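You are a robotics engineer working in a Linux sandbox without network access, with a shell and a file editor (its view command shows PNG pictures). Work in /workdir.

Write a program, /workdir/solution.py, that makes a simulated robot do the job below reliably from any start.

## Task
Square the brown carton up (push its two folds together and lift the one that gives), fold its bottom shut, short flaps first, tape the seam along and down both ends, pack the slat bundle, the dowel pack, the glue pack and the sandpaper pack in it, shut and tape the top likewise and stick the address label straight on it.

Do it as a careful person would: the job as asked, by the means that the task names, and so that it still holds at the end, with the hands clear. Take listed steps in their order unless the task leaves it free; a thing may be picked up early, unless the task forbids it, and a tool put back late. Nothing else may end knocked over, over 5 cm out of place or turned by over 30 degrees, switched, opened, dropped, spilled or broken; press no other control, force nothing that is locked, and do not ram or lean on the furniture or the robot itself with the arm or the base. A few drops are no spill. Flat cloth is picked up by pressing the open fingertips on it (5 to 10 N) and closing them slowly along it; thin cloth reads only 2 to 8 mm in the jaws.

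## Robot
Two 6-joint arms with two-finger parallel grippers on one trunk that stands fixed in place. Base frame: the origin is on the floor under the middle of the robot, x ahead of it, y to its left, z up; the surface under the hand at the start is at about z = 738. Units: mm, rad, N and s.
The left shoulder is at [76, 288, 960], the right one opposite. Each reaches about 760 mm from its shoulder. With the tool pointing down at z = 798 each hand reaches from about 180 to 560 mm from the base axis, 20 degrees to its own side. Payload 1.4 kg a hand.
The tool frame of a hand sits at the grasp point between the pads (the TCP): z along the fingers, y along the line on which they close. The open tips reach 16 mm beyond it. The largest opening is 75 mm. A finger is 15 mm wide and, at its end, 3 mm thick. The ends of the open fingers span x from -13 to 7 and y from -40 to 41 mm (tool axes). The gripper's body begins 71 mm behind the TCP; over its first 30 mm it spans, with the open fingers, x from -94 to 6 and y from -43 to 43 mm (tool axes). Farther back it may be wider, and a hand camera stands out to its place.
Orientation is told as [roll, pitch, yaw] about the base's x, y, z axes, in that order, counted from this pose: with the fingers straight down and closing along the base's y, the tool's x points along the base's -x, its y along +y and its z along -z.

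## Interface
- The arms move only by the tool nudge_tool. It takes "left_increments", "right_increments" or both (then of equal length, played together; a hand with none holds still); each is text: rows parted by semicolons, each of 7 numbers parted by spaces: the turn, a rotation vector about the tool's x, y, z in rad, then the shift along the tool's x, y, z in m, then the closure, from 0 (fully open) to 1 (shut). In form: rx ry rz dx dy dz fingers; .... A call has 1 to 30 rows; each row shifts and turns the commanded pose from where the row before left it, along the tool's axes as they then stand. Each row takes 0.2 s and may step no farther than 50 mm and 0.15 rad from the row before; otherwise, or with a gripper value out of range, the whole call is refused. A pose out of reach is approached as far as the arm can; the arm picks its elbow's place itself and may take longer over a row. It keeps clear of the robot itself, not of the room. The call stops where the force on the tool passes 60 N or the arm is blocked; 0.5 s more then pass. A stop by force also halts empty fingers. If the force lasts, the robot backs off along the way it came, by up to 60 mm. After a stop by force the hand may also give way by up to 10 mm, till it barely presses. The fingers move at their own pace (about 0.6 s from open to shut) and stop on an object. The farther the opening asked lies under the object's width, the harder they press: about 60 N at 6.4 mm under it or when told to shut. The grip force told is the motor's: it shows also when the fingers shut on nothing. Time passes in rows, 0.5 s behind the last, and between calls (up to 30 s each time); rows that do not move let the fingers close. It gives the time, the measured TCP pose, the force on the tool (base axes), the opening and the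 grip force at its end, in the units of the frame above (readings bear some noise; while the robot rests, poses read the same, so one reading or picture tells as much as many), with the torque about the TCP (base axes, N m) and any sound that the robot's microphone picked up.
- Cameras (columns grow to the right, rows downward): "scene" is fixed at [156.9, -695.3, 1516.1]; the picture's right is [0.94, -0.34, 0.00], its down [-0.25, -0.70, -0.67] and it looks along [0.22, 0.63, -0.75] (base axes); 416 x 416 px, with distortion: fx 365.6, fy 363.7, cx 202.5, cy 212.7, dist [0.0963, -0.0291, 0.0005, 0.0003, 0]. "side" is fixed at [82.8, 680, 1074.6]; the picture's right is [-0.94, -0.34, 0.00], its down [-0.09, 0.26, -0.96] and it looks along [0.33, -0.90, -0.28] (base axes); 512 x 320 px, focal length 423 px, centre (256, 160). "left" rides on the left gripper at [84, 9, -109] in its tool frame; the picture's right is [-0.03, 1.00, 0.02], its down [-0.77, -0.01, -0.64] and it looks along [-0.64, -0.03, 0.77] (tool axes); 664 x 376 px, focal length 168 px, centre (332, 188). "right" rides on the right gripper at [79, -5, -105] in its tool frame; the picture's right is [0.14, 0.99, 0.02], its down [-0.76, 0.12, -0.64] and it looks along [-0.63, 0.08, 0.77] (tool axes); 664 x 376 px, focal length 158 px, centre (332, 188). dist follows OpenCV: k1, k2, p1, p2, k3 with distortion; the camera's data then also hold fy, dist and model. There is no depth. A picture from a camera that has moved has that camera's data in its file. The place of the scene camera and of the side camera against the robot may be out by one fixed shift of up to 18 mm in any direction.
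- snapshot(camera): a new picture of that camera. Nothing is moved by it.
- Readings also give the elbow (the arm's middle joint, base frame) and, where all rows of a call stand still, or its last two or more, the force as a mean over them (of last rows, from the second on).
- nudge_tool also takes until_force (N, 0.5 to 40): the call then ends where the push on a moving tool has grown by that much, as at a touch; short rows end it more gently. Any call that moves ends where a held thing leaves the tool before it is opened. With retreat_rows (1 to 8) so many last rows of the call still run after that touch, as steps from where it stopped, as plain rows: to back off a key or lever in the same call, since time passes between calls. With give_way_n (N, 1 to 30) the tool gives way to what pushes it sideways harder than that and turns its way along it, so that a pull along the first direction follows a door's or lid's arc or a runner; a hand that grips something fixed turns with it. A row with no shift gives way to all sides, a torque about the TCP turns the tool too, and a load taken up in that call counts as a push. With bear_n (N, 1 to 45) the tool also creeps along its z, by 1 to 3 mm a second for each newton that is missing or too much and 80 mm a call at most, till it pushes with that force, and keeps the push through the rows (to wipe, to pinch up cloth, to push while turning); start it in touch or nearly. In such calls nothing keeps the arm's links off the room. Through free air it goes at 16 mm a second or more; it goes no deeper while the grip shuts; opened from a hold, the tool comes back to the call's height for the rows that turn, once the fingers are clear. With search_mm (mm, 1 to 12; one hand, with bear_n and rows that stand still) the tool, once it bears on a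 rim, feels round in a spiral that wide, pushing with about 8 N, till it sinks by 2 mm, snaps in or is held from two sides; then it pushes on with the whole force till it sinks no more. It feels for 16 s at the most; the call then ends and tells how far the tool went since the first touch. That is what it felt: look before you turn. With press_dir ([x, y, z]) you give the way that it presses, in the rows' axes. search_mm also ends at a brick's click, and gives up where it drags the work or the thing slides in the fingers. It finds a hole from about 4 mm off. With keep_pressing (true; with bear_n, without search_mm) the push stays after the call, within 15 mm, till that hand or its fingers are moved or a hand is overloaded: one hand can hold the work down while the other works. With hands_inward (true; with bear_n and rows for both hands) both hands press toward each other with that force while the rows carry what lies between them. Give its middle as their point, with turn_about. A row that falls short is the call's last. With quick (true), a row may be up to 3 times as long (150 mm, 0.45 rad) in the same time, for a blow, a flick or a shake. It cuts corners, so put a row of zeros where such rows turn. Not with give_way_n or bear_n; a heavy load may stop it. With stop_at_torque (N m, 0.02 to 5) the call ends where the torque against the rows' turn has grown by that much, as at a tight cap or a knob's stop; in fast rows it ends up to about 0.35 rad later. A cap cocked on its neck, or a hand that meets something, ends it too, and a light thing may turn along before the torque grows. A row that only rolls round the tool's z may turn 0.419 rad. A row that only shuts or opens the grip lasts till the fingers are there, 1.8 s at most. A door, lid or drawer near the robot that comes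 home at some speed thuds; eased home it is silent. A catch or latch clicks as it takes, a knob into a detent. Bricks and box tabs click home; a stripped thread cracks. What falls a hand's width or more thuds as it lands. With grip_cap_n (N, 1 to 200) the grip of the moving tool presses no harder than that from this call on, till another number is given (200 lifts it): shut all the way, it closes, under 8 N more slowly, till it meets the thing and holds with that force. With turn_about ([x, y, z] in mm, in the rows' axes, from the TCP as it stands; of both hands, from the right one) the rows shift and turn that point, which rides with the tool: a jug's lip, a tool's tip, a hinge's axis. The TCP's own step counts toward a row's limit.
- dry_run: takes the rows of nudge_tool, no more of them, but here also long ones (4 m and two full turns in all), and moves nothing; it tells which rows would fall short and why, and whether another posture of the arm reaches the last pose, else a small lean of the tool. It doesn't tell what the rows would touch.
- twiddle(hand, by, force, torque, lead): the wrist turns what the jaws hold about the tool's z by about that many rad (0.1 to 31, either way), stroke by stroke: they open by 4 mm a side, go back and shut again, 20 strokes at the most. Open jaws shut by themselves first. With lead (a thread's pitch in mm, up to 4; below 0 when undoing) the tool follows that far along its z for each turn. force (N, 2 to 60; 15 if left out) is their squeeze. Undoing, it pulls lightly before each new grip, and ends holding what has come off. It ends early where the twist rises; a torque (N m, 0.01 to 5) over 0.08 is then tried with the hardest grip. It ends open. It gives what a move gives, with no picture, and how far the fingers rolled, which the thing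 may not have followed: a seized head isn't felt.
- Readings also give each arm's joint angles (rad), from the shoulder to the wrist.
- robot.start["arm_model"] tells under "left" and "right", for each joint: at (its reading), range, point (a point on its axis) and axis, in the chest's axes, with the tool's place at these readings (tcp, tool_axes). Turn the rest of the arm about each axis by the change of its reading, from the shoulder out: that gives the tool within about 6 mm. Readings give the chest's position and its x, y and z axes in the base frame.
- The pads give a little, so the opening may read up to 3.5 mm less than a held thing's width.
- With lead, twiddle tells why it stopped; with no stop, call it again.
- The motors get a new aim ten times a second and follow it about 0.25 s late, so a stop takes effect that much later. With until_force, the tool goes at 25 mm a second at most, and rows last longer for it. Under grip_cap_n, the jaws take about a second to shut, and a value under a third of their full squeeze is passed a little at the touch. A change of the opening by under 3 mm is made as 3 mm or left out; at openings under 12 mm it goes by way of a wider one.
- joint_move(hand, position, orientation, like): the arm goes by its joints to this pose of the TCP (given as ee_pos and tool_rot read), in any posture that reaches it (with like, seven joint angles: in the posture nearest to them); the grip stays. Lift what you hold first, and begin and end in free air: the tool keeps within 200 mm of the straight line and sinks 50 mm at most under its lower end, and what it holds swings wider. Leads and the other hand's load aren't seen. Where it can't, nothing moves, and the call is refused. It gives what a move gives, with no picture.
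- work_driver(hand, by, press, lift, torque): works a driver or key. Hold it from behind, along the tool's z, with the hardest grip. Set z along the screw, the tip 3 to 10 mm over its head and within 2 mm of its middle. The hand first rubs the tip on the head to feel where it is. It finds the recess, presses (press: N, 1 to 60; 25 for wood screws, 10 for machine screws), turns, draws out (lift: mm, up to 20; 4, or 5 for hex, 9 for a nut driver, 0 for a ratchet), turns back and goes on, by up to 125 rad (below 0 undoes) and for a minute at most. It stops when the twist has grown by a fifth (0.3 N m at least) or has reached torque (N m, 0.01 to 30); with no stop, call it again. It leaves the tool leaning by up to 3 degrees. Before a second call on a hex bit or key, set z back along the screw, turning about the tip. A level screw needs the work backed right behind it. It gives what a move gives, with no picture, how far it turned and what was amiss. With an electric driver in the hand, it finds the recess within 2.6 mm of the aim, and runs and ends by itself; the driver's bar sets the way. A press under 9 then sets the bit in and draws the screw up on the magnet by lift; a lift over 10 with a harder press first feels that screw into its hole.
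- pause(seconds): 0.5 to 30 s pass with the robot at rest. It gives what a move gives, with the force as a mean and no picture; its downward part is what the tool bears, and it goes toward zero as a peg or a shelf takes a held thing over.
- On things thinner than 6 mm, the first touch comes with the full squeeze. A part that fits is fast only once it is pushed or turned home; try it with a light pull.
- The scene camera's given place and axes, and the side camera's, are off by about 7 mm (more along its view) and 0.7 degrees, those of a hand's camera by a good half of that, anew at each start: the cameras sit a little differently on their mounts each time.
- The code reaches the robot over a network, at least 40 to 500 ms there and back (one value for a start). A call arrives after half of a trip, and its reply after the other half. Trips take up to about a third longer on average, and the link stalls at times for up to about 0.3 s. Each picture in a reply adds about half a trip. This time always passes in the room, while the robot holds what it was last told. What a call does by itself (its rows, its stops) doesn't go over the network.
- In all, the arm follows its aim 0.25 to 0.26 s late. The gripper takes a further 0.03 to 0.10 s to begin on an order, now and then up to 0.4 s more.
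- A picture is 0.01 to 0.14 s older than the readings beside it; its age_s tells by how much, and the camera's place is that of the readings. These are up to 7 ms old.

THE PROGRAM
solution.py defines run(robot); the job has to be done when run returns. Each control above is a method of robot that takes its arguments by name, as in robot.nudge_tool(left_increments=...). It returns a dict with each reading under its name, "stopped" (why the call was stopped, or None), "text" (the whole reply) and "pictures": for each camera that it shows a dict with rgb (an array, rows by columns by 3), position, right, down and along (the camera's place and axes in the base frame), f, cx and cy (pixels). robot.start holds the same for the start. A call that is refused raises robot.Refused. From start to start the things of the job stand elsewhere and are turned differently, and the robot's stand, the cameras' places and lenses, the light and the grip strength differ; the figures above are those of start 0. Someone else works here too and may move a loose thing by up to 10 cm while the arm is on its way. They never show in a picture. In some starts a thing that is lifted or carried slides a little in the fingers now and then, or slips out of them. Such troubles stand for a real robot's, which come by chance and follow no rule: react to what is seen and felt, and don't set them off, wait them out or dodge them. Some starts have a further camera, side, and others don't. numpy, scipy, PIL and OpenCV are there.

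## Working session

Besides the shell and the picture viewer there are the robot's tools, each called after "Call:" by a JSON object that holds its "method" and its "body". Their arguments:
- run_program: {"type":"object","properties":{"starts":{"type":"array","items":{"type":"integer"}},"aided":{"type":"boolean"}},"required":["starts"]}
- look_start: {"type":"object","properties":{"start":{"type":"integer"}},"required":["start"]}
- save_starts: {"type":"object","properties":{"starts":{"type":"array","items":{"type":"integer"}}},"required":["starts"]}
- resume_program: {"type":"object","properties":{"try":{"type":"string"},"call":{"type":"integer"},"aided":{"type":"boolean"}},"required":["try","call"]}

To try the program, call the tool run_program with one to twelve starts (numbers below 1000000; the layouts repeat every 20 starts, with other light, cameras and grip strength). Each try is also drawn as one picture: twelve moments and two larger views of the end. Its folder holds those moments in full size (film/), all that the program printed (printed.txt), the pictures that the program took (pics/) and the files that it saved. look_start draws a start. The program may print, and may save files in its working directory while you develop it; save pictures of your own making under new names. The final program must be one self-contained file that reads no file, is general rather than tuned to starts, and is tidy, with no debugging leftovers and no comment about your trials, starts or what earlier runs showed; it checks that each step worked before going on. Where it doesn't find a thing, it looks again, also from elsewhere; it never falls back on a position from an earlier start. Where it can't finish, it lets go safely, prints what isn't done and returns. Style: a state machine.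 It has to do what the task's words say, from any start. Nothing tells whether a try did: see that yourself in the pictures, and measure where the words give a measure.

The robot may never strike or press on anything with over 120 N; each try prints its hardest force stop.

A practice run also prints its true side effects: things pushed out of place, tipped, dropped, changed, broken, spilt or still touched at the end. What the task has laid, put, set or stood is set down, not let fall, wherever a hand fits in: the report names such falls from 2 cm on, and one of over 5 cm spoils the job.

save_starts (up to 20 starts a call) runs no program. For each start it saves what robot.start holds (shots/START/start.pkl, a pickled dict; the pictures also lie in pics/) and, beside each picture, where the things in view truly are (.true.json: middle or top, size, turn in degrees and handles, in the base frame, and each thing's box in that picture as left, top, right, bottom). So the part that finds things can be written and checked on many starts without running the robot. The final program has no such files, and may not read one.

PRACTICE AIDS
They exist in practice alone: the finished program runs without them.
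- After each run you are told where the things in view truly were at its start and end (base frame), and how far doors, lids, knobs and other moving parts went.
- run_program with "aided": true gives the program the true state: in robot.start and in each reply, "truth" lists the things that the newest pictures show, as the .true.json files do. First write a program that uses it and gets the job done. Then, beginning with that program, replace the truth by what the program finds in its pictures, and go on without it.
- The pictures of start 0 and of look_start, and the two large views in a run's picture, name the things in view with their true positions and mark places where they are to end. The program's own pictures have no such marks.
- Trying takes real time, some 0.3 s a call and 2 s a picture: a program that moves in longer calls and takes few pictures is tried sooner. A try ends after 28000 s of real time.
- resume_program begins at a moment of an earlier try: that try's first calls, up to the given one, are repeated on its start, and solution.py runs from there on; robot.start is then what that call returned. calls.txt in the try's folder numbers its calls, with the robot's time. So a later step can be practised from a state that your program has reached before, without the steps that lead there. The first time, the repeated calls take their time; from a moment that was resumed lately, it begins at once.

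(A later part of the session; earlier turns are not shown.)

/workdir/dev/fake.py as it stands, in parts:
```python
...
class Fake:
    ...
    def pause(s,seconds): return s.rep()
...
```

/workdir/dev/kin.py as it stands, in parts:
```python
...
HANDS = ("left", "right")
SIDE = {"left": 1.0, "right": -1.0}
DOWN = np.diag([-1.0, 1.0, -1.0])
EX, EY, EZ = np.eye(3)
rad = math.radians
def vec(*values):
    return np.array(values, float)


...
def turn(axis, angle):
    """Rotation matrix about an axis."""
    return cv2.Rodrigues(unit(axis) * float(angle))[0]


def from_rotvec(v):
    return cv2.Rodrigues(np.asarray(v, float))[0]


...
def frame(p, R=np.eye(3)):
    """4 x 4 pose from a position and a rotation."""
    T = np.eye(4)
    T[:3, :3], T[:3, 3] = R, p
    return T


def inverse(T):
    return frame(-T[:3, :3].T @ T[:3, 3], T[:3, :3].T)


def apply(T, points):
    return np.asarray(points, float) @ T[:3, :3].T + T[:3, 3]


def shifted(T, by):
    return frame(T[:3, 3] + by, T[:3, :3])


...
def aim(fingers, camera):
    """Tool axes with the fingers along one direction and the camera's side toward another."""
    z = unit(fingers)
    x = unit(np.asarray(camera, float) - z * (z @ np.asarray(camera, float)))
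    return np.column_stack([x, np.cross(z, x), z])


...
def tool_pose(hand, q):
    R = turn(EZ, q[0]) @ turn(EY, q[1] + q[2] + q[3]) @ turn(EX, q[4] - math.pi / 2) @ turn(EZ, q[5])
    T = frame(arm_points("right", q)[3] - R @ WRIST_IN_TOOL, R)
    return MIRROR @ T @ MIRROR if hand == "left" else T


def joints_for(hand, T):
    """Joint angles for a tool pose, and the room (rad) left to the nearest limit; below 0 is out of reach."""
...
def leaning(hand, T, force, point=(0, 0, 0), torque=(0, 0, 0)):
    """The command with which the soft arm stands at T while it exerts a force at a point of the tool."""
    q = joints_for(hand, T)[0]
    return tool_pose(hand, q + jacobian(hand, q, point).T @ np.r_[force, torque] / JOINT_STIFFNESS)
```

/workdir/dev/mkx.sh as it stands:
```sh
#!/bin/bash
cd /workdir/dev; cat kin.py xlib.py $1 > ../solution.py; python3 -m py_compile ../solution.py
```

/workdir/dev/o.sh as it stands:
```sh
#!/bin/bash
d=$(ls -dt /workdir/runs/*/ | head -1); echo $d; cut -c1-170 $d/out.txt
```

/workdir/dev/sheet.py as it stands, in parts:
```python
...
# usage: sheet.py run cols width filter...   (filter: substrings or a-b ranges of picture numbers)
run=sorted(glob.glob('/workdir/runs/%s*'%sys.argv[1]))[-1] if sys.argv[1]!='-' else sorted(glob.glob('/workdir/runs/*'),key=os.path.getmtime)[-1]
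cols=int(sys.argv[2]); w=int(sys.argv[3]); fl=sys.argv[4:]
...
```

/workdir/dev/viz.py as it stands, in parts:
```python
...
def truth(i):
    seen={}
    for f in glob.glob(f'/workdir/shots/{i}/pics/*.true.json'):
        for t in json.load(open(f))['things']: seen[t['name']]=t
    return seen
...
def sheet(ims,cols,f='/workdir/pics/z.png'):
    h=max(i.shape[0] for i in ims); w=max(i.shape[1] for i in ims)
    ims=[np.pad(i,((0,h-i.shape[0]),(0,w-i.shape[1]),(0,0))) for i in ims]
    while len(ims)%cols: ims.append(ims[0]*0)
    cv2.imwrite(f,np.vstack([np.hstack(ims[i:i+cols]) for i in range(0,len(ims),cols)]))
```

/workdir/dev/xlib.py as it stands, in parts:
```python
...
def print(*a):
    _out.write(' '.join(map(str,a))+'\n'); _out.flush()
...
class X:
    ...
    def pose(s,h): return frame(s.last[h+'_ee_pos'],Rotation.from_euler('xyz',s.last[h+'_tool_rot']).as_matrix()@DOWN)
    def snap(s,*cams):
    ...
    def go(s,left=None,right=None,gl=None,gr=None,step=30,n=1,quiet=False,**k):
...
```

View /workdir/pics/z.png

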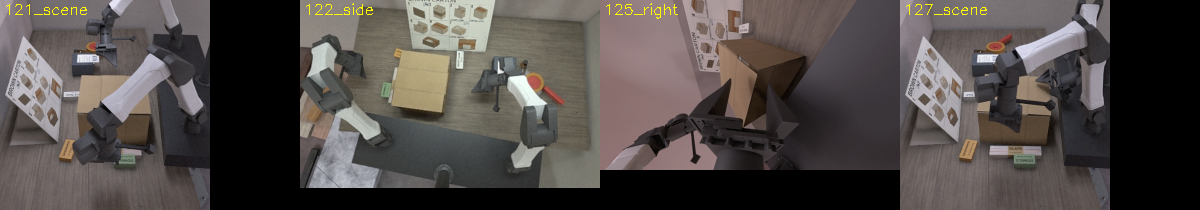

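```bash
cd /workdir/dev && sed -n 105,114p ../runs/021*/calls.txt; cat > x1.py <<'E'
def main(x):
    for h,e,r in (('left',[14,17,-8.4],[2.9,-0.8,5.6]),('right',[27.9,-24.6,-11.6],[-2.9,0.2,-10.1])):
        T=x.pose(h); x.cmd[h]=frame(T[:3,3]-e,from_rotvec(-np.radians(r))@T[:3,:3])
    x.go(*[shifted(x.cmd[h],[0,-20,-86]) for h in HANDS],step=10,quiet=True)
    x.go(*[shifted(x.cmd[h],[0,SIDE[h]*70,20]) for h in HANDS],step=10,quiet=True)
    x.go(left=frame([330,400,960],DOWN),right=shifted(x.pose('right'),[0,0,140]),gr=0,quiet=True)
    x.snap('side','scene')
    K=frame(x.K[:3,3],aim(EZ,x.K[:3,2]))
    def H(K,p,a): return K@frame(p,aim([math.cos(rad(a)),0,-math.sin(rad(a))],-EY))
    x.go(right=H(K,[-165,-20,170],45),quiet=True)
    x.go(right=H(K,[-165,-20,115],35),quiet=True); x.snap('right')
    x.go(right=H(K,[-108,-20,95],30),step=10); x.snap('right')
    x.go(right=H(K,[-105,-20,110],30),gr=1,n=4); x.snap('scene')
    x.go(right=H(K,[-90,-20,190],45),step=10); x.snap('scene')
    x.go(right=H(K,[-90,-20,215],60),step=10); x.snap('scene')
    x.go(right=H(K,[-90,-20,212],75),step=10); x.snap('scene')
    x.go(right=H(K,[-90,-20,180],86),step=10); x.snap('scene')
    x.go(right=H(K,[-80,-20,155],92),step=10); x.snap('scene')
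    x.go(gr=0,n=3); x.snap('scene','side')
E
./mkx.sh x1.py
```

```text
105 160.7 s nudge_tool
106 160.8 s snapshot
107 162.8 s nudge_tool
108 162.9 s snapshot
109 165.9 s nudge_tool
110 166.0 s snapshot
111 170.5 s nudge_tool
112 170.6 s snapshot
113 170.8 s snapshot
114 172.7 s nudge_tool
```

Call:
{"method": "resume_program", "body": {"try": "021_start5", "call": 110, "aided": true}}

```text
start 5: the program ran to its end; ended at 169 s after 2 calls; force stops 0; side effects: carton right is still touched; carton left is still touched; picture: runs/023_start5/film.png
truly, at the start (base frame, mm): brown carton middle [253.0, 16.0, 743.0], turned -90.0 degrees; slat bundle middle [331.0, 262.0, 752.0], turned -170.0 degrees; brown carton inside top [208.0, 16.0, 829.0], turned -90.0 degrees; dowel pack middle [310.0, 343.0, 756.0], turned -34.0 degrees; glue pack middle [477.0, 31.0, 757.0], turned 16.0 degrees; sandpaper pack middle [522.0, 357.0, 752.0], turned -97.0 degrees; address label middle [512.0, -216.0, 816.0], turned -84.0 degrees; brown carton back wall middle [253.0, -154.0, 752.0], turned to 178.0 degrees (shut 90.0, open 0.0); brown carton back top flap middle [347.0, -154.0, 752.0], turned to 0.0 degrees (shut 90.0, open 0.0); brown carton left wall middle [252.0, 51.0, 749.0], turned to 2.0 degrees (shut 90.0, open 0.0); brown carton front top flap middle [346.0, 16.0, 743.0], turned to 0.0 degrees (shut 90.0, open 0.0); brown carton back bottom flap middle [160.0, -154.0, 752.0], turned to 0.0 degrees (shut 90.0, open 0.0); brown carton left top flap middle [342.0, 51.0, 749.0], turned to 0.0 degrees (shut 90.0, open 0.0); brown carton front bottom flap middle [159.0, 15.0, 743.0], turned to 0.0 degrees (shut 90.0, open 0.0); brown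 carton left bottom flap middle [162.0, 51.0, 749.0], turned to 0.0 degrees (shut 90.0, open 0.0); label feeder middle [538.0, -213.0, 778.0], turned -84.0 degrees
truly, at the end (base frame, mm): brown carton middle [364.0, 19.0, 811.0], turned -71.0 degrees; slat bundle middle [338.0, 342.0, 752.0], turned -175.0 degrees; brown carton inside top [320.0, 49.0, 892.0], turned -71.0 degrees; dowel pack middle [304.0, 385.0, 756.0], turned 3.0 degrees; glue pack middle [549.0, 32.0, 757.0], turned 8.0 degrees; sandpaper pack middle [522.0, 357.0, 752.0], turned -97.0 degrees; address label middle [512.0, -216.0, 816.0], turned -84.0 degrees; brown carton left wall middle [342.0, 115.0, 841.0], turned to 54.9 degrees (shut 90.0, open 0.0); brown carton left bottom flap middle [256.0, 91.0, 852.0], turned to 1.2 degrees (shut 90.0, open 0.0); brown carton left top flap middle [429.0, 137.0, 830.0], turned to 1.2 degrees (shut 90.0, open 0.0); brown carton right bottom flap middle [325.0, -114.0, 962.0], turned to 0.0 degrees (shut 90.0, open 0.0); brown carton right wall middle [411.0, -90.0, 951.0], turned to 54.9 degrees (shut 90.0, open 0.0); brown carton front bottom flap middle [274.0, -5.0, 822.0], turned to 0.2 degrees (shut 90.0, open 0.0); brown carton front top flap middle [454.0, 44.0, 801.0], turned to 1.1 degrees (shut 90.0, open 0.0); brown carton back bottom flap middle [299.0, -19.0, 992.0], turned to 0.0 degrees (shut 90.0, open 0.0); brown carton right top flap middle [497.0, -68.0, 941.0], turned to -1.2 degrees (shut 90.0, open 0.0)
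truly, parts that move: brown carton back wall turns from 90 (shut) to 0 (open) degrees: 178 at the start, 89.5 to 178 on the way, 125.1 at the end; brown carton back top flap turns from 90 (shut) to 0 (open) degrees: 0 at the start, -0.2 to 0 on the way, -0.2 at the end; brown carton left wall turns from 90 (shut) to 0 (open) degrees: 2 at the start, 2 to 90.5 on the way, 54.9 at the end; brown carton front top flap turns from 90 (shut) to 0 (open) degrees: 0 at the start, 0 to 1.1 on the way, 1.1 at the end; brown carton back bottom flap turns from 90 (shut) to 0 (open) degrees: 0 at the start, 0 to 0 on the way, 0 at the end; brown carton left top flap turns from 90 (shut) to 0 (open) degrees: 0 at the start, 0 to 1.2 on the way, 1.2 at the end; brown carton front bottom flap turns from 90 (shut) to 0 (open) degrees: 0 at the start, 0 to 0.2 on the way, 0.2 at the end; brown carton left bottom flap turns from 90 (shut) to 0 (open) degrees: 0 at the start, 0 to 1.2 on the way, 1.2 at the end
```

```bash
cd /workdir/dev && ./o.sh; python3 sheet.py - 5 260
```

```text
/workdir/runs/023_start5/
  !! reach left -0.07 [0.07, 0.81, 2.79, -1.61, 0.65, 1.6] 9 10
  !! reach right -0.12 [0.16, 0.82, 2.78, -1.66, 0.74, 1.64] 9 10
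  >> ['right hand out of reach, approached as far as the arm can: row 8 (row 8: joint 4 at its end (1 is at the shoulder); short by 12.0 mm and 0.017 rad)']
   snap 0 scene K[377  13 896] rpy[ 18 -27  97] lw=55
/workdir/runs/023_start5 2
```

View /workdir/pics/z.png

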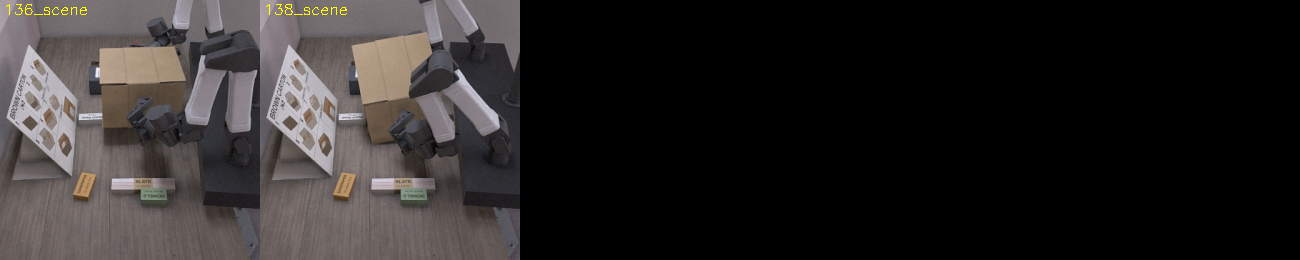

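```bash
cd /workdir/dev && cat > x1.py <<'E'
SHOW=['red tape gun']
GT=frame([-65,-17.5,0],turn(EY,rad(-30))@DOWN)
GN=frame([140.5,-49.5,0],turn(EZ,rad(45)))
def main(x):
    x.snap('scene')
    g=x.truth['red tape gun']; G=frame(g['centre'],turn(EZ,rad(g['yaw'])))
    C=frame([379,44,730],turn(EZ,rad(26)))
    x.go(right=shifted(G@GT,[0,0,90]),left=C@frame([0,90,120],DOWN),quiet=True)
    x.go(right=G@GT,left=C@frame([0,90,10],DOWN),step=15,quiet=True)
    x.go(gr=1,n=5); x.snap('right')
    def N(p,tilt,F=0):
        T=C@frame(p,np.column_stack([EX,EZ,-EY])@turn(EZ,-rad(tilt)))@inverse(GN)@GT
        com=apply(inverse(GT),[15,-5,0]); rol=apply(inverse(GT),GN[:3,3])
        return leaning('right',T,vec(0,0,4.5-F),rol,np.cross(T[:3,:3]@(com-rol)/1000,[0,0,4.5]))
    def go(p,tilt,F=0,step=15,cams=('scene',)):
        r=x.go(right=N(p,tilt,F),step=step,quiet=True); M=inverse(C)@x.pose('right')@inverse(GT)@GN
        print(p,tilt,F,'->',M[:3,3],'tilt %.0f'%np.degrees(math.atan2(M[0,1],M[2,1])),'F',C[:3,:3].T@r['right_force'],'w',r['right_gripper_width']); x.snap(*cams)
    x.go(right=shifted(G@GT,[0,0,220]),step=15,quiet=True)
    y=-130
    go([90,y,80],20,cams=('scene','right','left'))
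    go([90,y,20],20); go([90,y,20],20,5,cams=('left',))
    for X_ in (60,20,-20,-60): go([X_,y,20],20,5,step=8,cams=('left',))
    x.snap('right','scene')
    go([-70,y,50],20,0,step=8,cams=('left',))
    go([-100,y,50],20,0,step=8,cams=('left','scene'))
    go([-100,y,80],45,0,step=8,cams=('left',))
    go([-100,y,80],65,0,step=8,cams=('left',))
    go([-100,y,100],75,0,step=8,cams=('left','scene'))
    print(list(x.truth))
E
./mkx.sh x1.py; python3 fake.py 6
```

```text
40:  !! reach right -0.16 [0.12, 0.63, 1.34, 1.7, 0.55, 0.96] 12 13
44:  !! reach right -0.75 [0.18, 1.24, 0.35, 2.29, 0.61, 1.15] 9 10
48:  !! reach right -0.89 [0.2, 1.32, 0.25, 2.43, 0.64, 1.22] 2 3
fake done
```

```bash
cd /workdir/dev && cat > t2.py <<'E'
from kin import *
GN=frame([140.5,-49.5,0],turn(EZ,rad(45)))
def rng(ok,vals):
    best=(0,None);cur=[]
    for o,v in zip(ok+[False],list(vals)+[0]):
        if o: cur.append(v)
        else:
            if len(cur)>best[0]: best=(len(cur),(cur[0],cur[-1]))
            cur=[]
    return '%4d..%-4d'%best[1] if best[1] else '    --    '
tilts=range(-60,101,10)
for name,GT in [('norm b%d'%b,frame([-65,-17.5,0],turn(EY,rad(-b))@DOWN)) for b in (0,30)]+[('rev b%d'%b,frame([-50,-17.5,0],turn(EY,rad(-b))@turn(EZ,math.pi)@DOWN)) for b in (0,)]:
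  for c in ([400,0],):
    print(name,c)
    for psi in range(-150,61,15):
        C=frame([*c,740],turn(EZ,rad(psi))); o=[]
        for z in (118,203):
            for s in (140,0,-140):
                o.append(rng([joints_for('right',C@frame([s,0,z],np.column_stack([EX,EZ,-EY])@turn(EZ,-rad(t)))@inverse(GN)@GT)[1]>0.08 for t in tilts],tilts))
        if sum('--' in k for k in o)<3: print('%5d'%psi,*o)
E
python3 t2.py
```

```text
norm b0 [400, 0]
 -105  -50..-30   -60..-30      --      -60..-30   -60..-30      --    
  -90  -30..-30   -60..-30      --      -60..-30   -60..-30      --    
  -75     --      -60..-30   -60..-30   -50..-30   -60..-30   -60..-30 
  -60     --      -30..-30   -60..-30   -50..-30   -60..-30   -60..-30 
  -45     --         --      -40..-30   -40..-30   -50..-30   -60..-30 
norm b30 [400, 0]
 -135  100..100    70..100    80..100      --       90..100    90..100 
 -120   40..90     50..100    60..100    60..100    60..100    70..100 
 -105     --       90..90     50..100      --       90..100    60..100 
  -60  -40..-40   -40..-40      --      -40..-40   -50..-40      --    
  -45  -30..-30   -40..-40   -40..-40   -40..-30   -40..-40   -50..-40 
  -30  -30..-30   -30..-30   -40..-40   -40..-30   -40..-30   -40..-40 
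  -15  -30..-20      --         --      -40..-20   -40..-30   -40..-40 
   15  -30..20    -20..50      0..60    -40..20    -30..40    -20..50  
   30  -40..10    -30..30    -50..30    -40..0     -40..10       --    
rev b0 [400, 0]
 -105  -60..70    -30..90     30..100   -60..90    -20..100    30..100 
  -90  -60..80    -60..90     10..100   -60..100   -60..100    20..100 
  -75  -40..90    -60..90    -20..90    -60..100   -60..100   -10..100 
  -60  -30..100   -60..100   -60..90    -50..100   -60..100   -60..100 
  -45  -20..100   -30..100   -60..100   -40..100   -50..100   -60..100 
  -30  -20..100   -20..100   -30..100   -40..100   -40..100   -50..100 
  -15  -20..80    -20..100   -20..100   -40..70    -40..100   -40..100 
    0  -20..60    -10..100    10..100   -40..50    -30..100   -20..100 
   15     --      -20..10     10..40       --      -30..10    -20..40  
```

```bash
cd /workdir/dev
cat > x1.py <<'E'
SHOW=[]
GT=frame([-50,-17.5,-3],turn(EZ,math.pi)@DOWN)
GN=frame([140.5,-49.5,0],turn(EZ,rad(45)))
def main(x):
    x.snap('scene')
    g=x.truth['red tape gun']; G=frame(g['centre'],turn(EZ,rad(g['yaw'])))
    C=frame([400,-170,736],turn(EZ,rad(-60)))
    L=frame([430,0,746],turn(EX,rad(-35))@DOWN)
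    x.go(right=shifted(G@GT,[0,0,90]),left=shifted(L,[0,0,100]),quiet=True)
    x.go(right=G@GT,left=shifted(L,[0,0,25]),gl=1,step=15,quiet=True)
    x.go(left=leaning('left',shifted(L,[0,0,10]),-8*EZ,(0,0,16)),gr=1,n=5); x.snap('right')
    def N(p,tilt,F=0):
        T=C@frame(p,np.column_stack([EX,EZ,-EY])@turn(EZ,-rad(tilt)))@inverse(GN)@GT
        com=apply(inverse(GT),[15,-5,0]); rol=apply(inverse(GT),GN[:3,3])
        return leaning('right',T,vec(0,0,4.5-F),rol,np.cross(T[:3,:3]@(com-rol)/1000,[0,0,4.5]))
    def go(p,tilt,F=0,step=15,cams=('scene',)):
        r=x.go(right=N(p,tilt,F),step=step,quiet=True); M=inverse(C)@x.pose('right')@inverse(GT)@GN
        print(p,tilt,F,'->',M[:3,3],'tilt %.0f'%np.degrees(math.atan2(M[0,1],M[2,1])),'F',C[:3,:3].T@r['right_force'],'w',r['right_gripper_width']); x.snap(*cams)
    x.go(right=shifted(G@GT,[0,60,200]),step=15,quiet=True)
    y=0
    go([100,y,120],20,cams=('scene','right','left'))
    go([100,y,20],20); go([100,y,20],20,5,cams=('left',))
    for X_ in (60,20,-20): go([X_,y,20],20,5,step=8,cams=('left',))
    x.snap('right','scene')
    go([-30,y,60],20,0,step=8,cams=('left',))
    go([-70,y,60],20,0,step=8,cams=('left','scene'))
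    go([-70,y,60],45,0,step=8,cams=('left',))
    go([-70,y,60],65,0,step=8,cams=('left',))
    go([-80,y,100],75,0,step=8,cams=('left','scene'))
    print(list(x.truth))
E
./mkx.sh x1.py; python3 fake.py 9
```

```text
9:  !! reach right -0.92 [-0.49, 0.16, 1.96, 1.63, 0.07, 2.98] 19 27
15:  !! reach right -0.06 [0.1, 0.13, 2.89, -1.6, 1.15, -0.46] 8 9
19:  !! reach right -0.06 [0.1, 0.13, 2.89, -1.6, 1.15, -0.46] 0 5
fake done
```

```bash
cd /workdir/dev && cat >> xlib.py <<'E'
def by_joints(h,A,B):
    a,b=joints_for(h,A)[0],joints_for(h,B)[0]; n=int(abs(a-b).max()/0.08)+1
    return [tool_pose(h,a+(b-a)*(i+1)/n) for i in range(n)]
E
python3 - <<'E'
s=open('x1.py').read()
s=s.replace("[400,-170,736]","[450,-140,736]").replace("    y=0\n","    y=0; x.go(right=by_joints('right',x.cmd['right'],N([100,y,120],20)),quiet=True)\n").replace("L=frame([430,0,746]","L=frame([440,5,746]")
open('x1.py','w').write(s)
E
./mkx.sh x1.py; python3 fake.py 9
```

```text
fake done
```

Call:
{"method": "run_program", "body": {"starts": [9], "aided": true}}

```text
start 9: the program ran to its end; ended at 40 s after 36 calls; force stops 0; side effects: carton left is still touched; tape gun is still touched; picture: runs/024_start9/film.png
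truly, at the start (base frame, mm): brown carton middle [412.0, -93.0, 738.0], turned -84.0 degrees; slat bundle middle [380.0, 155.0, 748.0], turned 173.0 degrees; brown carton inside top [367.0, -98.0, 825.0], turned -84.0 degrees; dowel pack middle [625.0, -21.0, 754.0], turned -53.0 degrees; glue pack middle [542.0, 182.0, 755.0], turned -47.0 degrees; sandpaper pack middle [424.0, 291.0, 750.0], turned -135.0 degrees; address label middle [603.0, -431.0, 812.0], turned -123.0 degrees; brown carton front bottom flap middle [319.0, -104.0, 738.0], turned to 0.0 degrees (shut 90.0, open 0.0); brown carton left bottom flap middle [319.0, -69.0, 745.0], turned to 0.0 degrees (shut 90.0, open 0.0); brown carton back bottom flap middle [337.0, -273.0, 748.0], turned to 0.0 degrees (shut 90.0, open 0.0); brown carton left wall middle [408.0, -59.0, 745.0], turned to 2.0 degrees (shut 90.0, open 0.0); brown carton back wall middle [431.0, -262.0, 748.0], turned to 178.0 degrees (shut 90.0, open 0.0); brown carton left top flap middle [497.0, -49.0, 745.0], turned to 0.0 degrees (shut 90.0, open 0.0); brown carton front top flap middle [505.0, -83.0, 738.0], turned to 0.0 degrees (shut 90.0, open 0.0); brown carton back top flap middle [524.0, -252.0, 748.0], turned to 0.0 degrees (shut 90.0, open 0.0); red tape gun middle [315.0, -515.0, 766.0], turned 58.0 degrees
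truly, at the end (base frame, mm): brown carton middle [412.0, -94.0, 738.0], turned -84.0 degrees; slat bundle middle [380.0, 155.0, 748.0], turned 173.0 degrees; brown carton inside top [368.0, -99.0, 825.0], turned -84.0 degrees; dowel pack middle [625.0, -21.0, 754.0], turned -53.0 degrees; glue pack middle [542.0, 182.0, 755.0], turned -47.0 degrees; sandpaper pack middle [424.0, 291.0, 750.0], turned -135.0 degrees; address label middle [603.0, -431.0, 812.0], turned -123.0 degrees; red tape gun middle [463.0, -168.0, 935.0], turned 118.0 degrees; brown carton left wall middle [408.0, -59.0, 745.0], turned to 2.0 degrees (shut 90.0, open 0.0); brown carton left top flap middle [497.0, -49.0, 745.0], turned to 0.0 degrees (shut 90.0, open 0.0); brown carton front top flap middle [505.0, -83.0, 738.0], turned to 0.0 degrees (shut 90.0, open 0.0); brown carton left bottom flap middle [319.0, -69.0, 745.0], turned to 0.0 degrees (shut 90.0, open 0.0); brown carton front bottom flap middle [319.0, -104.0, 738.0], turned to -0.0 degrees (shut 90.0, open 0.0); brown carton back wall middle [431.0, -263.0, 748.0], turned to 178.0 degrees (shut 90.0, open 0.0); brown carton back top flap middle [524.0, -252.0, 748.0], turned to 0.4 degrees (shut 90.0, open 0.0); brown carton back bottom flap middle [337.0, -273.0, 748.0], turned to 0.0 degrees (shut 90.0, open 0.0)
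truly, parts that move: brown carton front bottom flap turns from 90 (shut) to 0 (open) degrees: 0 at the start, 0 to 0 on the way, -0 at the end; brown carton left bottom flap turns from 90 (shut) to 0 (open) degrees: 0 at the start, 0 to 0 on the way, 0 at the end; brown carton back bottom flap turns from 90 (shut) to 0 (open) degrees: 0 at the start, 0 to 0 on the way, 0 at the end; brown carton left wall turns from 90 (shut) to 0 (open) degrees: 2 at the start, 2 to 2 on the way, 2 at the end; brown carton back wall turns from 90 (shut) to 0 (open) degrees: 178 at the start, 178 to 178 on the way, 178 at the end; brown carton left top flap turns from 90 (shut) to 0 (open) degrees: 0 at the start, 0 to 0 on the way, 0 at the end; brown carton front top flap turns from 90 (shut) to 0 (open) degrees: 0 at the start, 0 to 0 on the way, 0 at the end; brown carton back top flap turns from 90 (shut) to 0 (open) degrees: 0 at the start, 0 to 0.4 on the way, 0.4 at the end
```

```bash
cd /workdir/dev && ./o.sh; python3 sheet.py - 4 400
```

```text
/workdir/runs/024_start9/
   snap 0 scene K[ 421 -179  744] rpy[ 6  0 90]
l t 7.6 at [436.7  10.1 757.8] err [ 10.5 -15.2  35.8] [-5.1 -1.4 -0.1] F [-0.3, -0.2, 8.8] w 0.0 
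r t 7.6 at [ 303.2 -566.5  764.7] err [-0.1  0.2  1.7] [-0.2 -0.   0.2] F [0.2, -0.1, 0.2] w 21.8 
   snap 1 right K[ 421 -179  744] rpy[ 6  0 90]
[100, 0, 120] 20 0 -> [101.    1.5 123.1] tilt 20 F [ 0.5  0.6 -4. ] w 21.8
   snap 2 scene K[ 421 -179  744] rpy[ 6  0 90]
   snap 3 right K[ 421 -179  744] rpy[ 6  0 90]
   snap 4 left K[ 421 -179  744] rpy[ 6  0 90]
[100, 0, 20] 20 0 -> [100.8   3.6  25.6] tilt 20 F [-0.   0.6 -2.6] w 21.8
   snap 5 scene K[ 421 -179  744] rpy[ 6  0 90]
[100, 0, 20] 20 5 -> [99.1  1.8 23.2] tilt 20 F [ 0.  -0.6  0.4] w 21.8
   snap 6 left K[ 421 -179  744] rpy[ 6  0 90]
[60, 0, 20] 20 5 -> [62.4  4.2 23.8] tilt 20 F [ 1.1  0.4 -0.1] w 21.8
   snap 7 left K[ 421 -179  744] rpy[ 6  0 90]
[20, 0, 20] 20 5 -> [22.3  3.2 23.9] tilt 20 F [-0.1  0.5  1. ] w 21.8
   snap 8 left K[ 421 -179  744] rpy[ 6  0 90]
[-20, 0, 20] 20 5 -> [-18.   -0.5  23.8] tilt 20 F [0.1 0.2 1.5] w 21.8
   snap 9 left K[ 421 -179  744] rpy[ 6  0 90]
   snap 10 right K[ 421 -179  744] rpy[ 6  0 90]
   snap 11 scene K[ 421 -179  744] rpy[ 6  0 90]
[-30, 0, 60] 20 0 -> [-32.4   0.3  60.1] tilt 20 F [ 0.1 -0.2 -5.5] w 21.8
   snap 12 left K[ 421 -179  744] rpy[ 6  0 90]
[-70, 0, 60] 20 0 -> [-73.    0.3  63.2] tilt 20 F [ 0.  -0.4 -3.3] w 21.8
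   snap 13 left K[ 421 -179  744] rpy[ 6  0 90]
   snap 14 scene K[ 421 -179  744] rpy[ 6  0 90]
[-70, 0, 60] 45 0 -> [-71.1   0.5  60.9] tilt 45 F [-0.8  0.  -4. ] w 21.8
   snap 15 left K[ 421 -179  744] rpy[ 6  0 90]
[-70, 0, 60] 65 0 -> [-72.8  -2.   62.3] tilt 65 F [-0.7 -0.6 -2.7] w 21.8
   snap 16 left K[ 421 -179  744] rpy[ 6  0 90]
[-80, 0, 100] 75 0 -> [-81.8  -1.3  99.8] tilt 75 F [-0.5 -0.2 -5.4] w 21.8
   snap 17 left K[ 421 -179  744] rpy[ 6  0 90]
   snap 18 scene K[ 421 -179  744] rpy[ 6  0 90]
['brown carton', 'slat bundle', 'inside', 'dowel pack', 'glue pack', 'sandpaper pack', 'address label', 'front bottom flap', 'left bottom flap', 'back bottom flap', 'left
/workdir/runs/024_start9 19
```

View /workdir/pics/z.png

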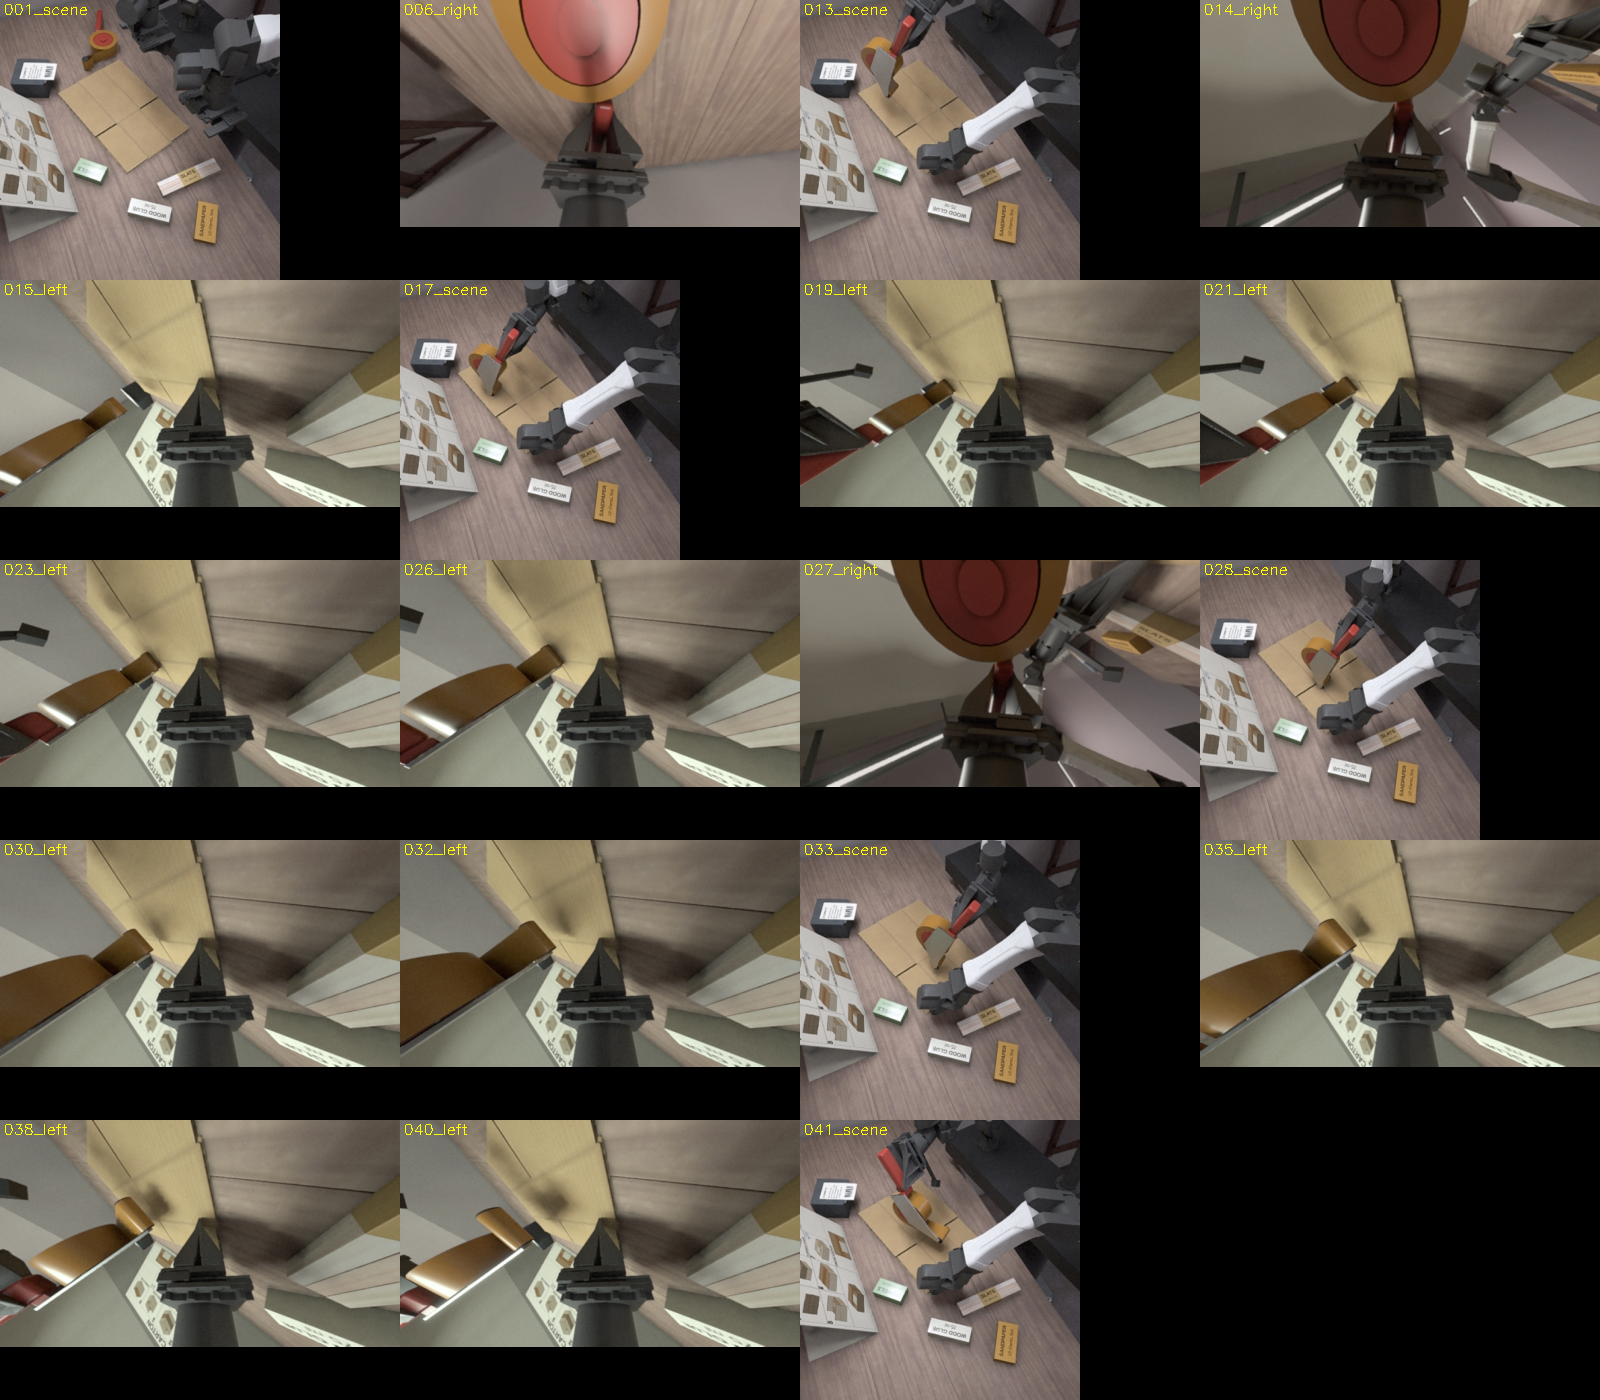

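```bash
cd /workdir/dev && python3 - <<'E'
s=open('x1.py').read()
a=s.index("    g=x.truth"); b=s.index("    def N("); c=s.index("    x.go(right=shifted(G@GT,[0,60")
s=s[:a]+"""    C=frame([450,-140,736],turn(EZ,rad(-60)))
    T=x.pose('right'); x.cmd['right']=None
"""+s[b:c]+"""    x.cmd['right']=N([-80,0,100],75)
    for tilt,F in ((20,14),(-20,8),(55,8),(85,8)):
        go([70,0,60],tilt,cams=()); go([70,0,22],tilt,cams=()); go([70,0,22],tilt,F,cams=()); x.r.pause(seconds=1)
        go([10,0,22],tilt,F,step=8,cams=('left',)); go([-10,0,55],tilt,0,step=8,cams=('left',))
"""
open('x1.py','w').write(s)
E
./mkx.sh x1.py; python3 fake.py 024
```

```text
14:  !! reach right -0.29 [0.8, 0.59, 2.68, -1.83, 1.85, -1.18] 6 7
17:  !! reach right -0.47 [0.8, 0.81, 2.64, -2.0, 1.85, -1.18] 3 4
20:  !! reach right -0.47 [0.8, 0.81, 2.64, -2.0, 1.85, -1.18] 0 5
23:  !! reach right -0.33 [0.8, 0.85, 2.65, -1.86, 1.85, -1.02] 0 9
27:  !! reach right -0.26 [1.0, 0.84, 2.56, -1.79, 2.05, -1.02] 0 11
31:  !! reach right -0.19 [1.06, 0.64, 2.55, -1.72, 2.11, -1.18] 0 23
fake done
```

Call:
{"method": "resume_program", "body": {"try": "024_start9", "call": 36, "aided": true}}

```text
start 9: the program ran to its end; ended at 56 s after 11 calls; force stops 0; side effects: carton left is still touched; tape gun is still touched; picture: runs/025_start9/film.png
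truly, at the start (base frame, mm): brown carton middle [412.0, -93.0, 738.0], turned -84.0 degrees; slat bundle middle [380.0, 155.0, 748.0], turned 173.0 degrees; brown carton inside top [367.0, -98.0, 825.0], turned -84.0 degrees; dowel pack middle [625.0, -21.0, 754.0], turned -53.0 degrees; glue pack middle [542.0, 182.0, 755.0], turned -47.0 degrees; sandpaper pack middle [424.0, 291.0, 750.0], turned -135.0 degrees; address label middle [603.0, -431.0, 812.0], turned -123.0 degrees; brown carton front bottom flap middle [319.0, -104.0, 738.0], turned to 0.0 degrees (shut 90.0, open 0.0); brown carton left bottom flap middle [319.0, -69.0, 745.0], turned to 0.0 degrees (shut 90.0, open 0.0); brown carton back bottom flap middle [337.0, -273.0, 748.0], turned to 0.0 degrees (shut 90.0, open 0.0); brown carton left wall middle [408.0, -59.0, 745.0], turned to 2.0 degrees (shut 90.0, open 0.0); brown carton back wall middle [431.0, -262.0, 748.0], turned to 178.0 degrees (shut 90.0, open 0.0); brown carton left top flap middle [497.0, -49.0, 745.0], turned to 0.0 degrees (shut 90.0, open 0.0); brown carton front top flap middle [505.0, -83.0, 738.0], turned to 0.0 degrees (shut 90.0, open 0.0); brown carton back top flap middle [524.0, -252.0, 748.0], turned to 0.0 degrees (shut 90.0, open 0.0); red tape gun middle [315.0, -515.0, 766.0], turned 58.0 degrees
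truly, at the end (base frame, mm): brown carton middle [412.0, -94.0, 738.0], turned -84.0 degrees; slat bundle middle [380.0, 155.0, 748.0], turned 173.0 degrees; brown carton inside top [368.0, -99.0, 825.0], turned -84.0 degrees; dowel pack middle [625.0, -21.0, 754.0], turned -53.0 degrees; glue pack middle [542.0, 182.0, 755.0], turned -47.0 degrees; sandpaper pack middle [424.0, 291.0, 750.0], turned -135.0 degrees; address label middle [603.0, -431.0, 812.0], turned -123.0 degrees; red tape gun middle [435.0, -113.0, 926.0], turned -57.0 degrees; brown carton left wall middle [408.0, -59.0, 745.0], turned to 2.0 degrees (shut 90.0, open 0.0); brown carton left top flap middle [497.0, -49.0, 745.0], turned to 0.0 degrees (shut 90.0, open 0.0); brown carton front top flap middle [505.0, -83.0, 738.0], turned to 0.0 degrees (shut 90.0, open 0.0); brown carton left bottom flap middle [319.0, -69.0, 745.0], turned to 0.0 degrees (shut 90.0, open 0.0); brown carton front bottom flap middle [319.0, -104.0, 738.0], turned to -0.0 degrees (shut 90.0, open 0.0); brown carton back wall middle [431.0, -263.0, 748.0], turned to 178.0 degrees (shut 90.0, open 0.0); brown carton back top flap middle [524.0, -252.0, 748.0], turned to 0.4 degrees (shut 90.0, open 0.0); brown carton back bottom flap middle [337.0, -273.0, 748.0], turned to 0.0 degrees (shut 90.0, open 0.0)
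truly, parts that move: brown carton front bottom flap turns from 90 (shut) to 0 (open) degrees: 0 at the start, 0 to 0 on the way, -0 at the end; brown carton left bottom flap turns from 90 (shut) to 0 (open) degrees: 0 at the start, 0 to 0 on the way, 0 at the end; brown carton back bottom flap turns from 90 (shut) to 0 (open) degrees: 0 at the start, 0 to 0 on the way, 0 at the end; brown carton left wall turns from 90 (shut) to 0 (open) degrees: 2 at the start, 2 to 2 on the way, 2 at the end; brown carton back wall turns from 90 (shut) to 0 (open) degrees: 178 at the start, 178 to 178 on the way, 178 at the end; brown carton left top flap turns from 90 (shut) to 0 (open) degrees: 0 at the start, 0 to 0 on the way, 0 at the end; brown carton front top flap turns from 90 (shut) to 0 (open) degrees: 0 at the start, 0 to 0 on the way, 0 at the end; brown carton back top flap turns from 90 (shut) to 0 (open) degrees: 0 at the start, 0 to 0.4 on the way, 0.4 at the end
```

```bash
cd /workdir/dev && ./o.sh | grep -v snap; cat > crop.py <<'E'
from viz import *
import os
# crop.py run cam cols scale y0 y1 x0 x1
d=sorted(glob.glob('/workdir/runs/*'),key=os.path.getmtime)[-1] if sys.argv[1]=='-' else glob.glob('/workdir/runs/%s*'%sys.argv[1])[0]
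y0,y1,x0,x1=map(int,sys.argv[5:9]); s=float(sys.argv[4]); ims=[]
for f in sorted(glob.glob(d+'/pics/*_%s.png'%sys.argv[2])):
    n=int(os.path.basename(f).split('_')[0])
    if len(sys.argv)>9 and not int(sys.argv[9])<=n<=int(sys.argv[10]): continue
    i=cv2.resize((255*(cv2.imread(f)[y0:y1,x0:x1]/255)**0.75).astype(np.uint8),None,fx=s,fy=s,interpolation=cv2.INTER_CUBIC); cv2.putText(i,str(n),(2,12),0,0.45,(0,255,255)); ims.append(i)
sheet(ims,int(sys.argv[3]))
E
python3 crop.py - left 4 1.6 80 230 140 340
```

```text
/workdir/runs/025_start9/
[70, 0, 60] 20 0 -> [69.   0.2 61.5] tilt 20 F [ 0.2  0.7 -4.7] w 21.8
[70, 0, 22] 20 0 -> [68.7  2.6 25.6] tilt 20 F [-0.9 -0.4 -2.6] w 21.8
[70, 0, 22] 20 14 -> [65.9 -4.6 18.6] tilt 21 F [-0.8 -2.  11.8] w 21.8
[10, 0, 22] 20 14 -> [18.1 -6.2 19.5] tilt 19 F [0.7 0.6 9.3] w 21.8
[-10, 0, 55] 20 0 -> [-12.7  -2.2  52.6] tilt 20 F [ 1.1 -0.3 -3.9] w 21.8
  !! reach right -0.29 [0.8, 0.59, 2.68, -1.83, 1.85, -1.18] 6 7
  >> ['right hand out of reach, approached as far as the arm can: row 3 (row 3: joint 4 at its end (1 is at the shoulder); short by 5.0 mm and 0.035 rad)']
```

View /workdir/pics/z.png

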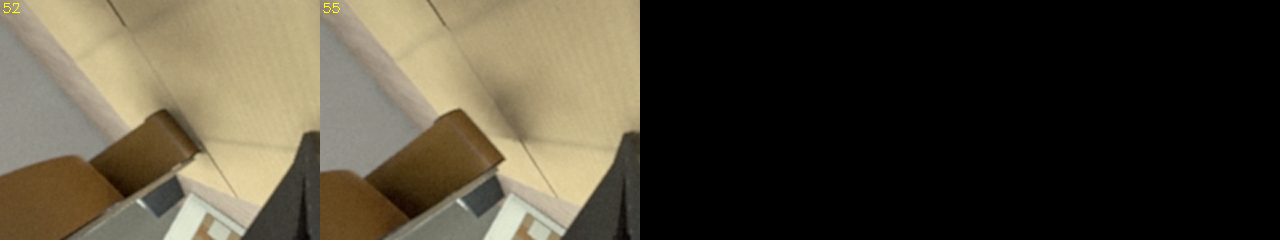

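```bash
cd /workdir/dev && python3 - <<'E'
s=open('x1.py').read()
s=s.replace("[EX,EZ,-EY])@turn","[EX,EZ,-EY])@turn(EX,rad(x.rock))@turn").replace("x.cmd['right']=None","x.rock=0").replace("for tilt,F in ((20,14),(-20,8),(55,8),(85,8)):","for tilt,F,x.rock in ((25,8,8),(55,8,6),(88,8,5)):")
open('x1.py','w').write(s)
E
./mkx.sh x1.py; python3 fake.py 024
```

```text
2:  !! reach right -0.11 [0.19, 0.13, 2.79, -1.65, 1.25, -0.32] 8 9
5:  !! reach right -0.38 [0.19, 0.38, 2.8, -1.92, 1.25, -0.32] 3 4
8:  !! reach right -0.38 [0.19, 0.38, 2.8, -1.92, 1.25, -0.32] 0 7
11:  !! reach right -0.19 [0.45, 0.41, 2.88, -1.72, 1.5, -0.32] 8 9
15:  !! reach right -0.19 [0.45, 0.41, 2.88, -1.72, 1.5, -0.32] 0 16
19:  !! reach right -0.15 [0.54, 0.12, 2.84, -1.68, 1.58, -0.37] 0 14
22:  !! reach right -0.15 [-0.19, 0.47, 2.52, -1.69, 0.87, 0.27] 3 4
25:  !! reach right -0.15 [-0.19, 0.47, 2.52, -1.69, 0.87, 0.27] 0 5
28:  !! reach right -0.07 [-0.02, 0.45, 2.69, -1.61, 1.02, 0.18] 8 9
32:  !! reach right -0.08 [-0.01, 0.41, 2.7, -1.61, 1.04, 0.19] 2 13
36:  !! reach right -0.1 [-0.16, 0.43, 2.53, -1.64, 0.91, 0.5] 5 14
39:  !! reach right -0.11 [-0.38, 0.9, 2.08, -1.65, 0.68, 0.89] 3 4
42:  !! reach right -0.11 [-0.38, 0.9, 2.08, -1.65, 0.68, 0.89] 0 3
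45:  !! reach right -0.2 [-0.28, 0.88, 2.3, -1.74, 0.76, 0.72] 8 9
49:  !! reach right -0.21 [-0.26, 0.82, 2.33, -1.74, 0.78, 0.77] 3 10
fake done
```

```bash
cd /workdir/dev && python3 - <<'E'
s=open('x1.py').read()
s=s.replace("    for tilt,F,x.rock in","""    x.go(left=frame([400,60,810],turn(EX,rad(-35))@DOWN),quiet=True)
    x.go(left=frame([400,40,775],turn(EZ,rad(-10))@turn(EX,rad(-45))@DOWN),quiet=True)
    C=frame([485,-60,736],turn(EZ,rad(-55)))
    for tilt,F,x.rock in""").replace("(25,8,8)","(30,8,7)")
open('x1.py','w').write(s)
E
./mkx.sh x1.py; python3 fake.py 024
```

```text
6:  !! reach right -0.13 [0.32, 0.44, 2.51, -1.67, 1.29, -0.24] 3 4
9:  !! reach right -0.13 [0.32, 0.44, 2.51, -1.67, 1.29, -0.24] 0 7
20:  !! reach right -0.02 [0.05, 0.56, 2.3, -1.56, 1.02, 0.24] 3 4
23:  !! reach right -0.02 [0.05, 0.56, 2.3, -1.56, 1.02, 0.24] 0 6
38:  !! reach right -0.02 [-0.05, 0.93, 2.11, -1.55, 0.9, 0.7] 8 9
42:  !! reach right -0.04 [-0.01, 0.77, 2.17, -1.58, 0.96, 0.83] 10 12
fake done
```

```bash
cd /workdir/dev && cat > x1.py <<'E'
SHOW=[]
GT=frame([-50,-17.5,-3],turn(EY,rad(-20))@turn(EZ,math.pi)@DOWN)
GN=frame([140.5,-49.5,0],turn(EZ,rad(45)))
def main(x):
    x.snap('scene'); x.rock=0
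    g=x.truth['red tape gun']; G=frame(g['centre'],turn(EZ,rad(g['yaw'])))
    C=frame([470,-130,736],turn(EZ,rad(-60)))
    L=frame([440,5,746],turn(EX,rad(-35))@DOWN)
    x.go(right=shifted(G@GT,[0,0,90]),left=shifted(L,[0,0,100]),quiet=True)
    x.go(right=G@GT,left=shifted(L,[0,0,25]),gl=1,step=15,quiet=True)
    x.go(left=leaning('left',shifted(L,[0,0,10]),-8*EZ,(0,0,16)),gr=1,n=5)
    def N(p,tilt,F=0):
        T=C@frame(p,np.column_stack([EX,EZ,-EY])@turn(EX,rad(x.rock))@turn(EZ,-rad(tilt)))@inverse(GN)@GT
        com=apply(inverse(GT),[15,-5,0]); rol=apply(inverse(GT),GN[:3,3])
        return leaning('right',T,vec(0,0,4.5-F),rol,np.cross(T[:3,:3]@(com-rol)/1000,[0,0,4.5]))
    def go(p,tilt,F=0,step=15,cams=('scene',)):
        r=x.go(right=N(p,tilt,F),step=step,quiet=True); M=inverse(C)@x.pose('right')@inverse(GT)@GN
        print(p,tilt,F,'->',M[:3,3],'tilt %.0f'%np.degrees(math.atan2(M[0,1],M[2,1])),'F',C[:3,:3].T@r['right_force'],'w',r['right_gripper_width']); x.snap(*cams)
    x.go(right=shifted(G@GT,[0,60,200]),step=15,quiet=True)
    x.go(right=by_joints('right',x.cmd['right'],N([70,0,120],20)),quiet=True)
    for tilt,F,x.rock in ((10,8,8),(55,8,6),(88,8,5)):
        go([70,0,60],tilt,cams=()); go([70,0,22],tilt,cams=()); go([70,0,22],tilt,F,cams=('left',)); x.r.pause(seconds=1)
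        go([10,0,22],tilt,F,step=8,cams=('left',)); go([-10,0,55],tilt,0,step=8,cams=('left',))
E
./mkx.sh x1.py; python3 fake.py 9
```

```text
fake done
```

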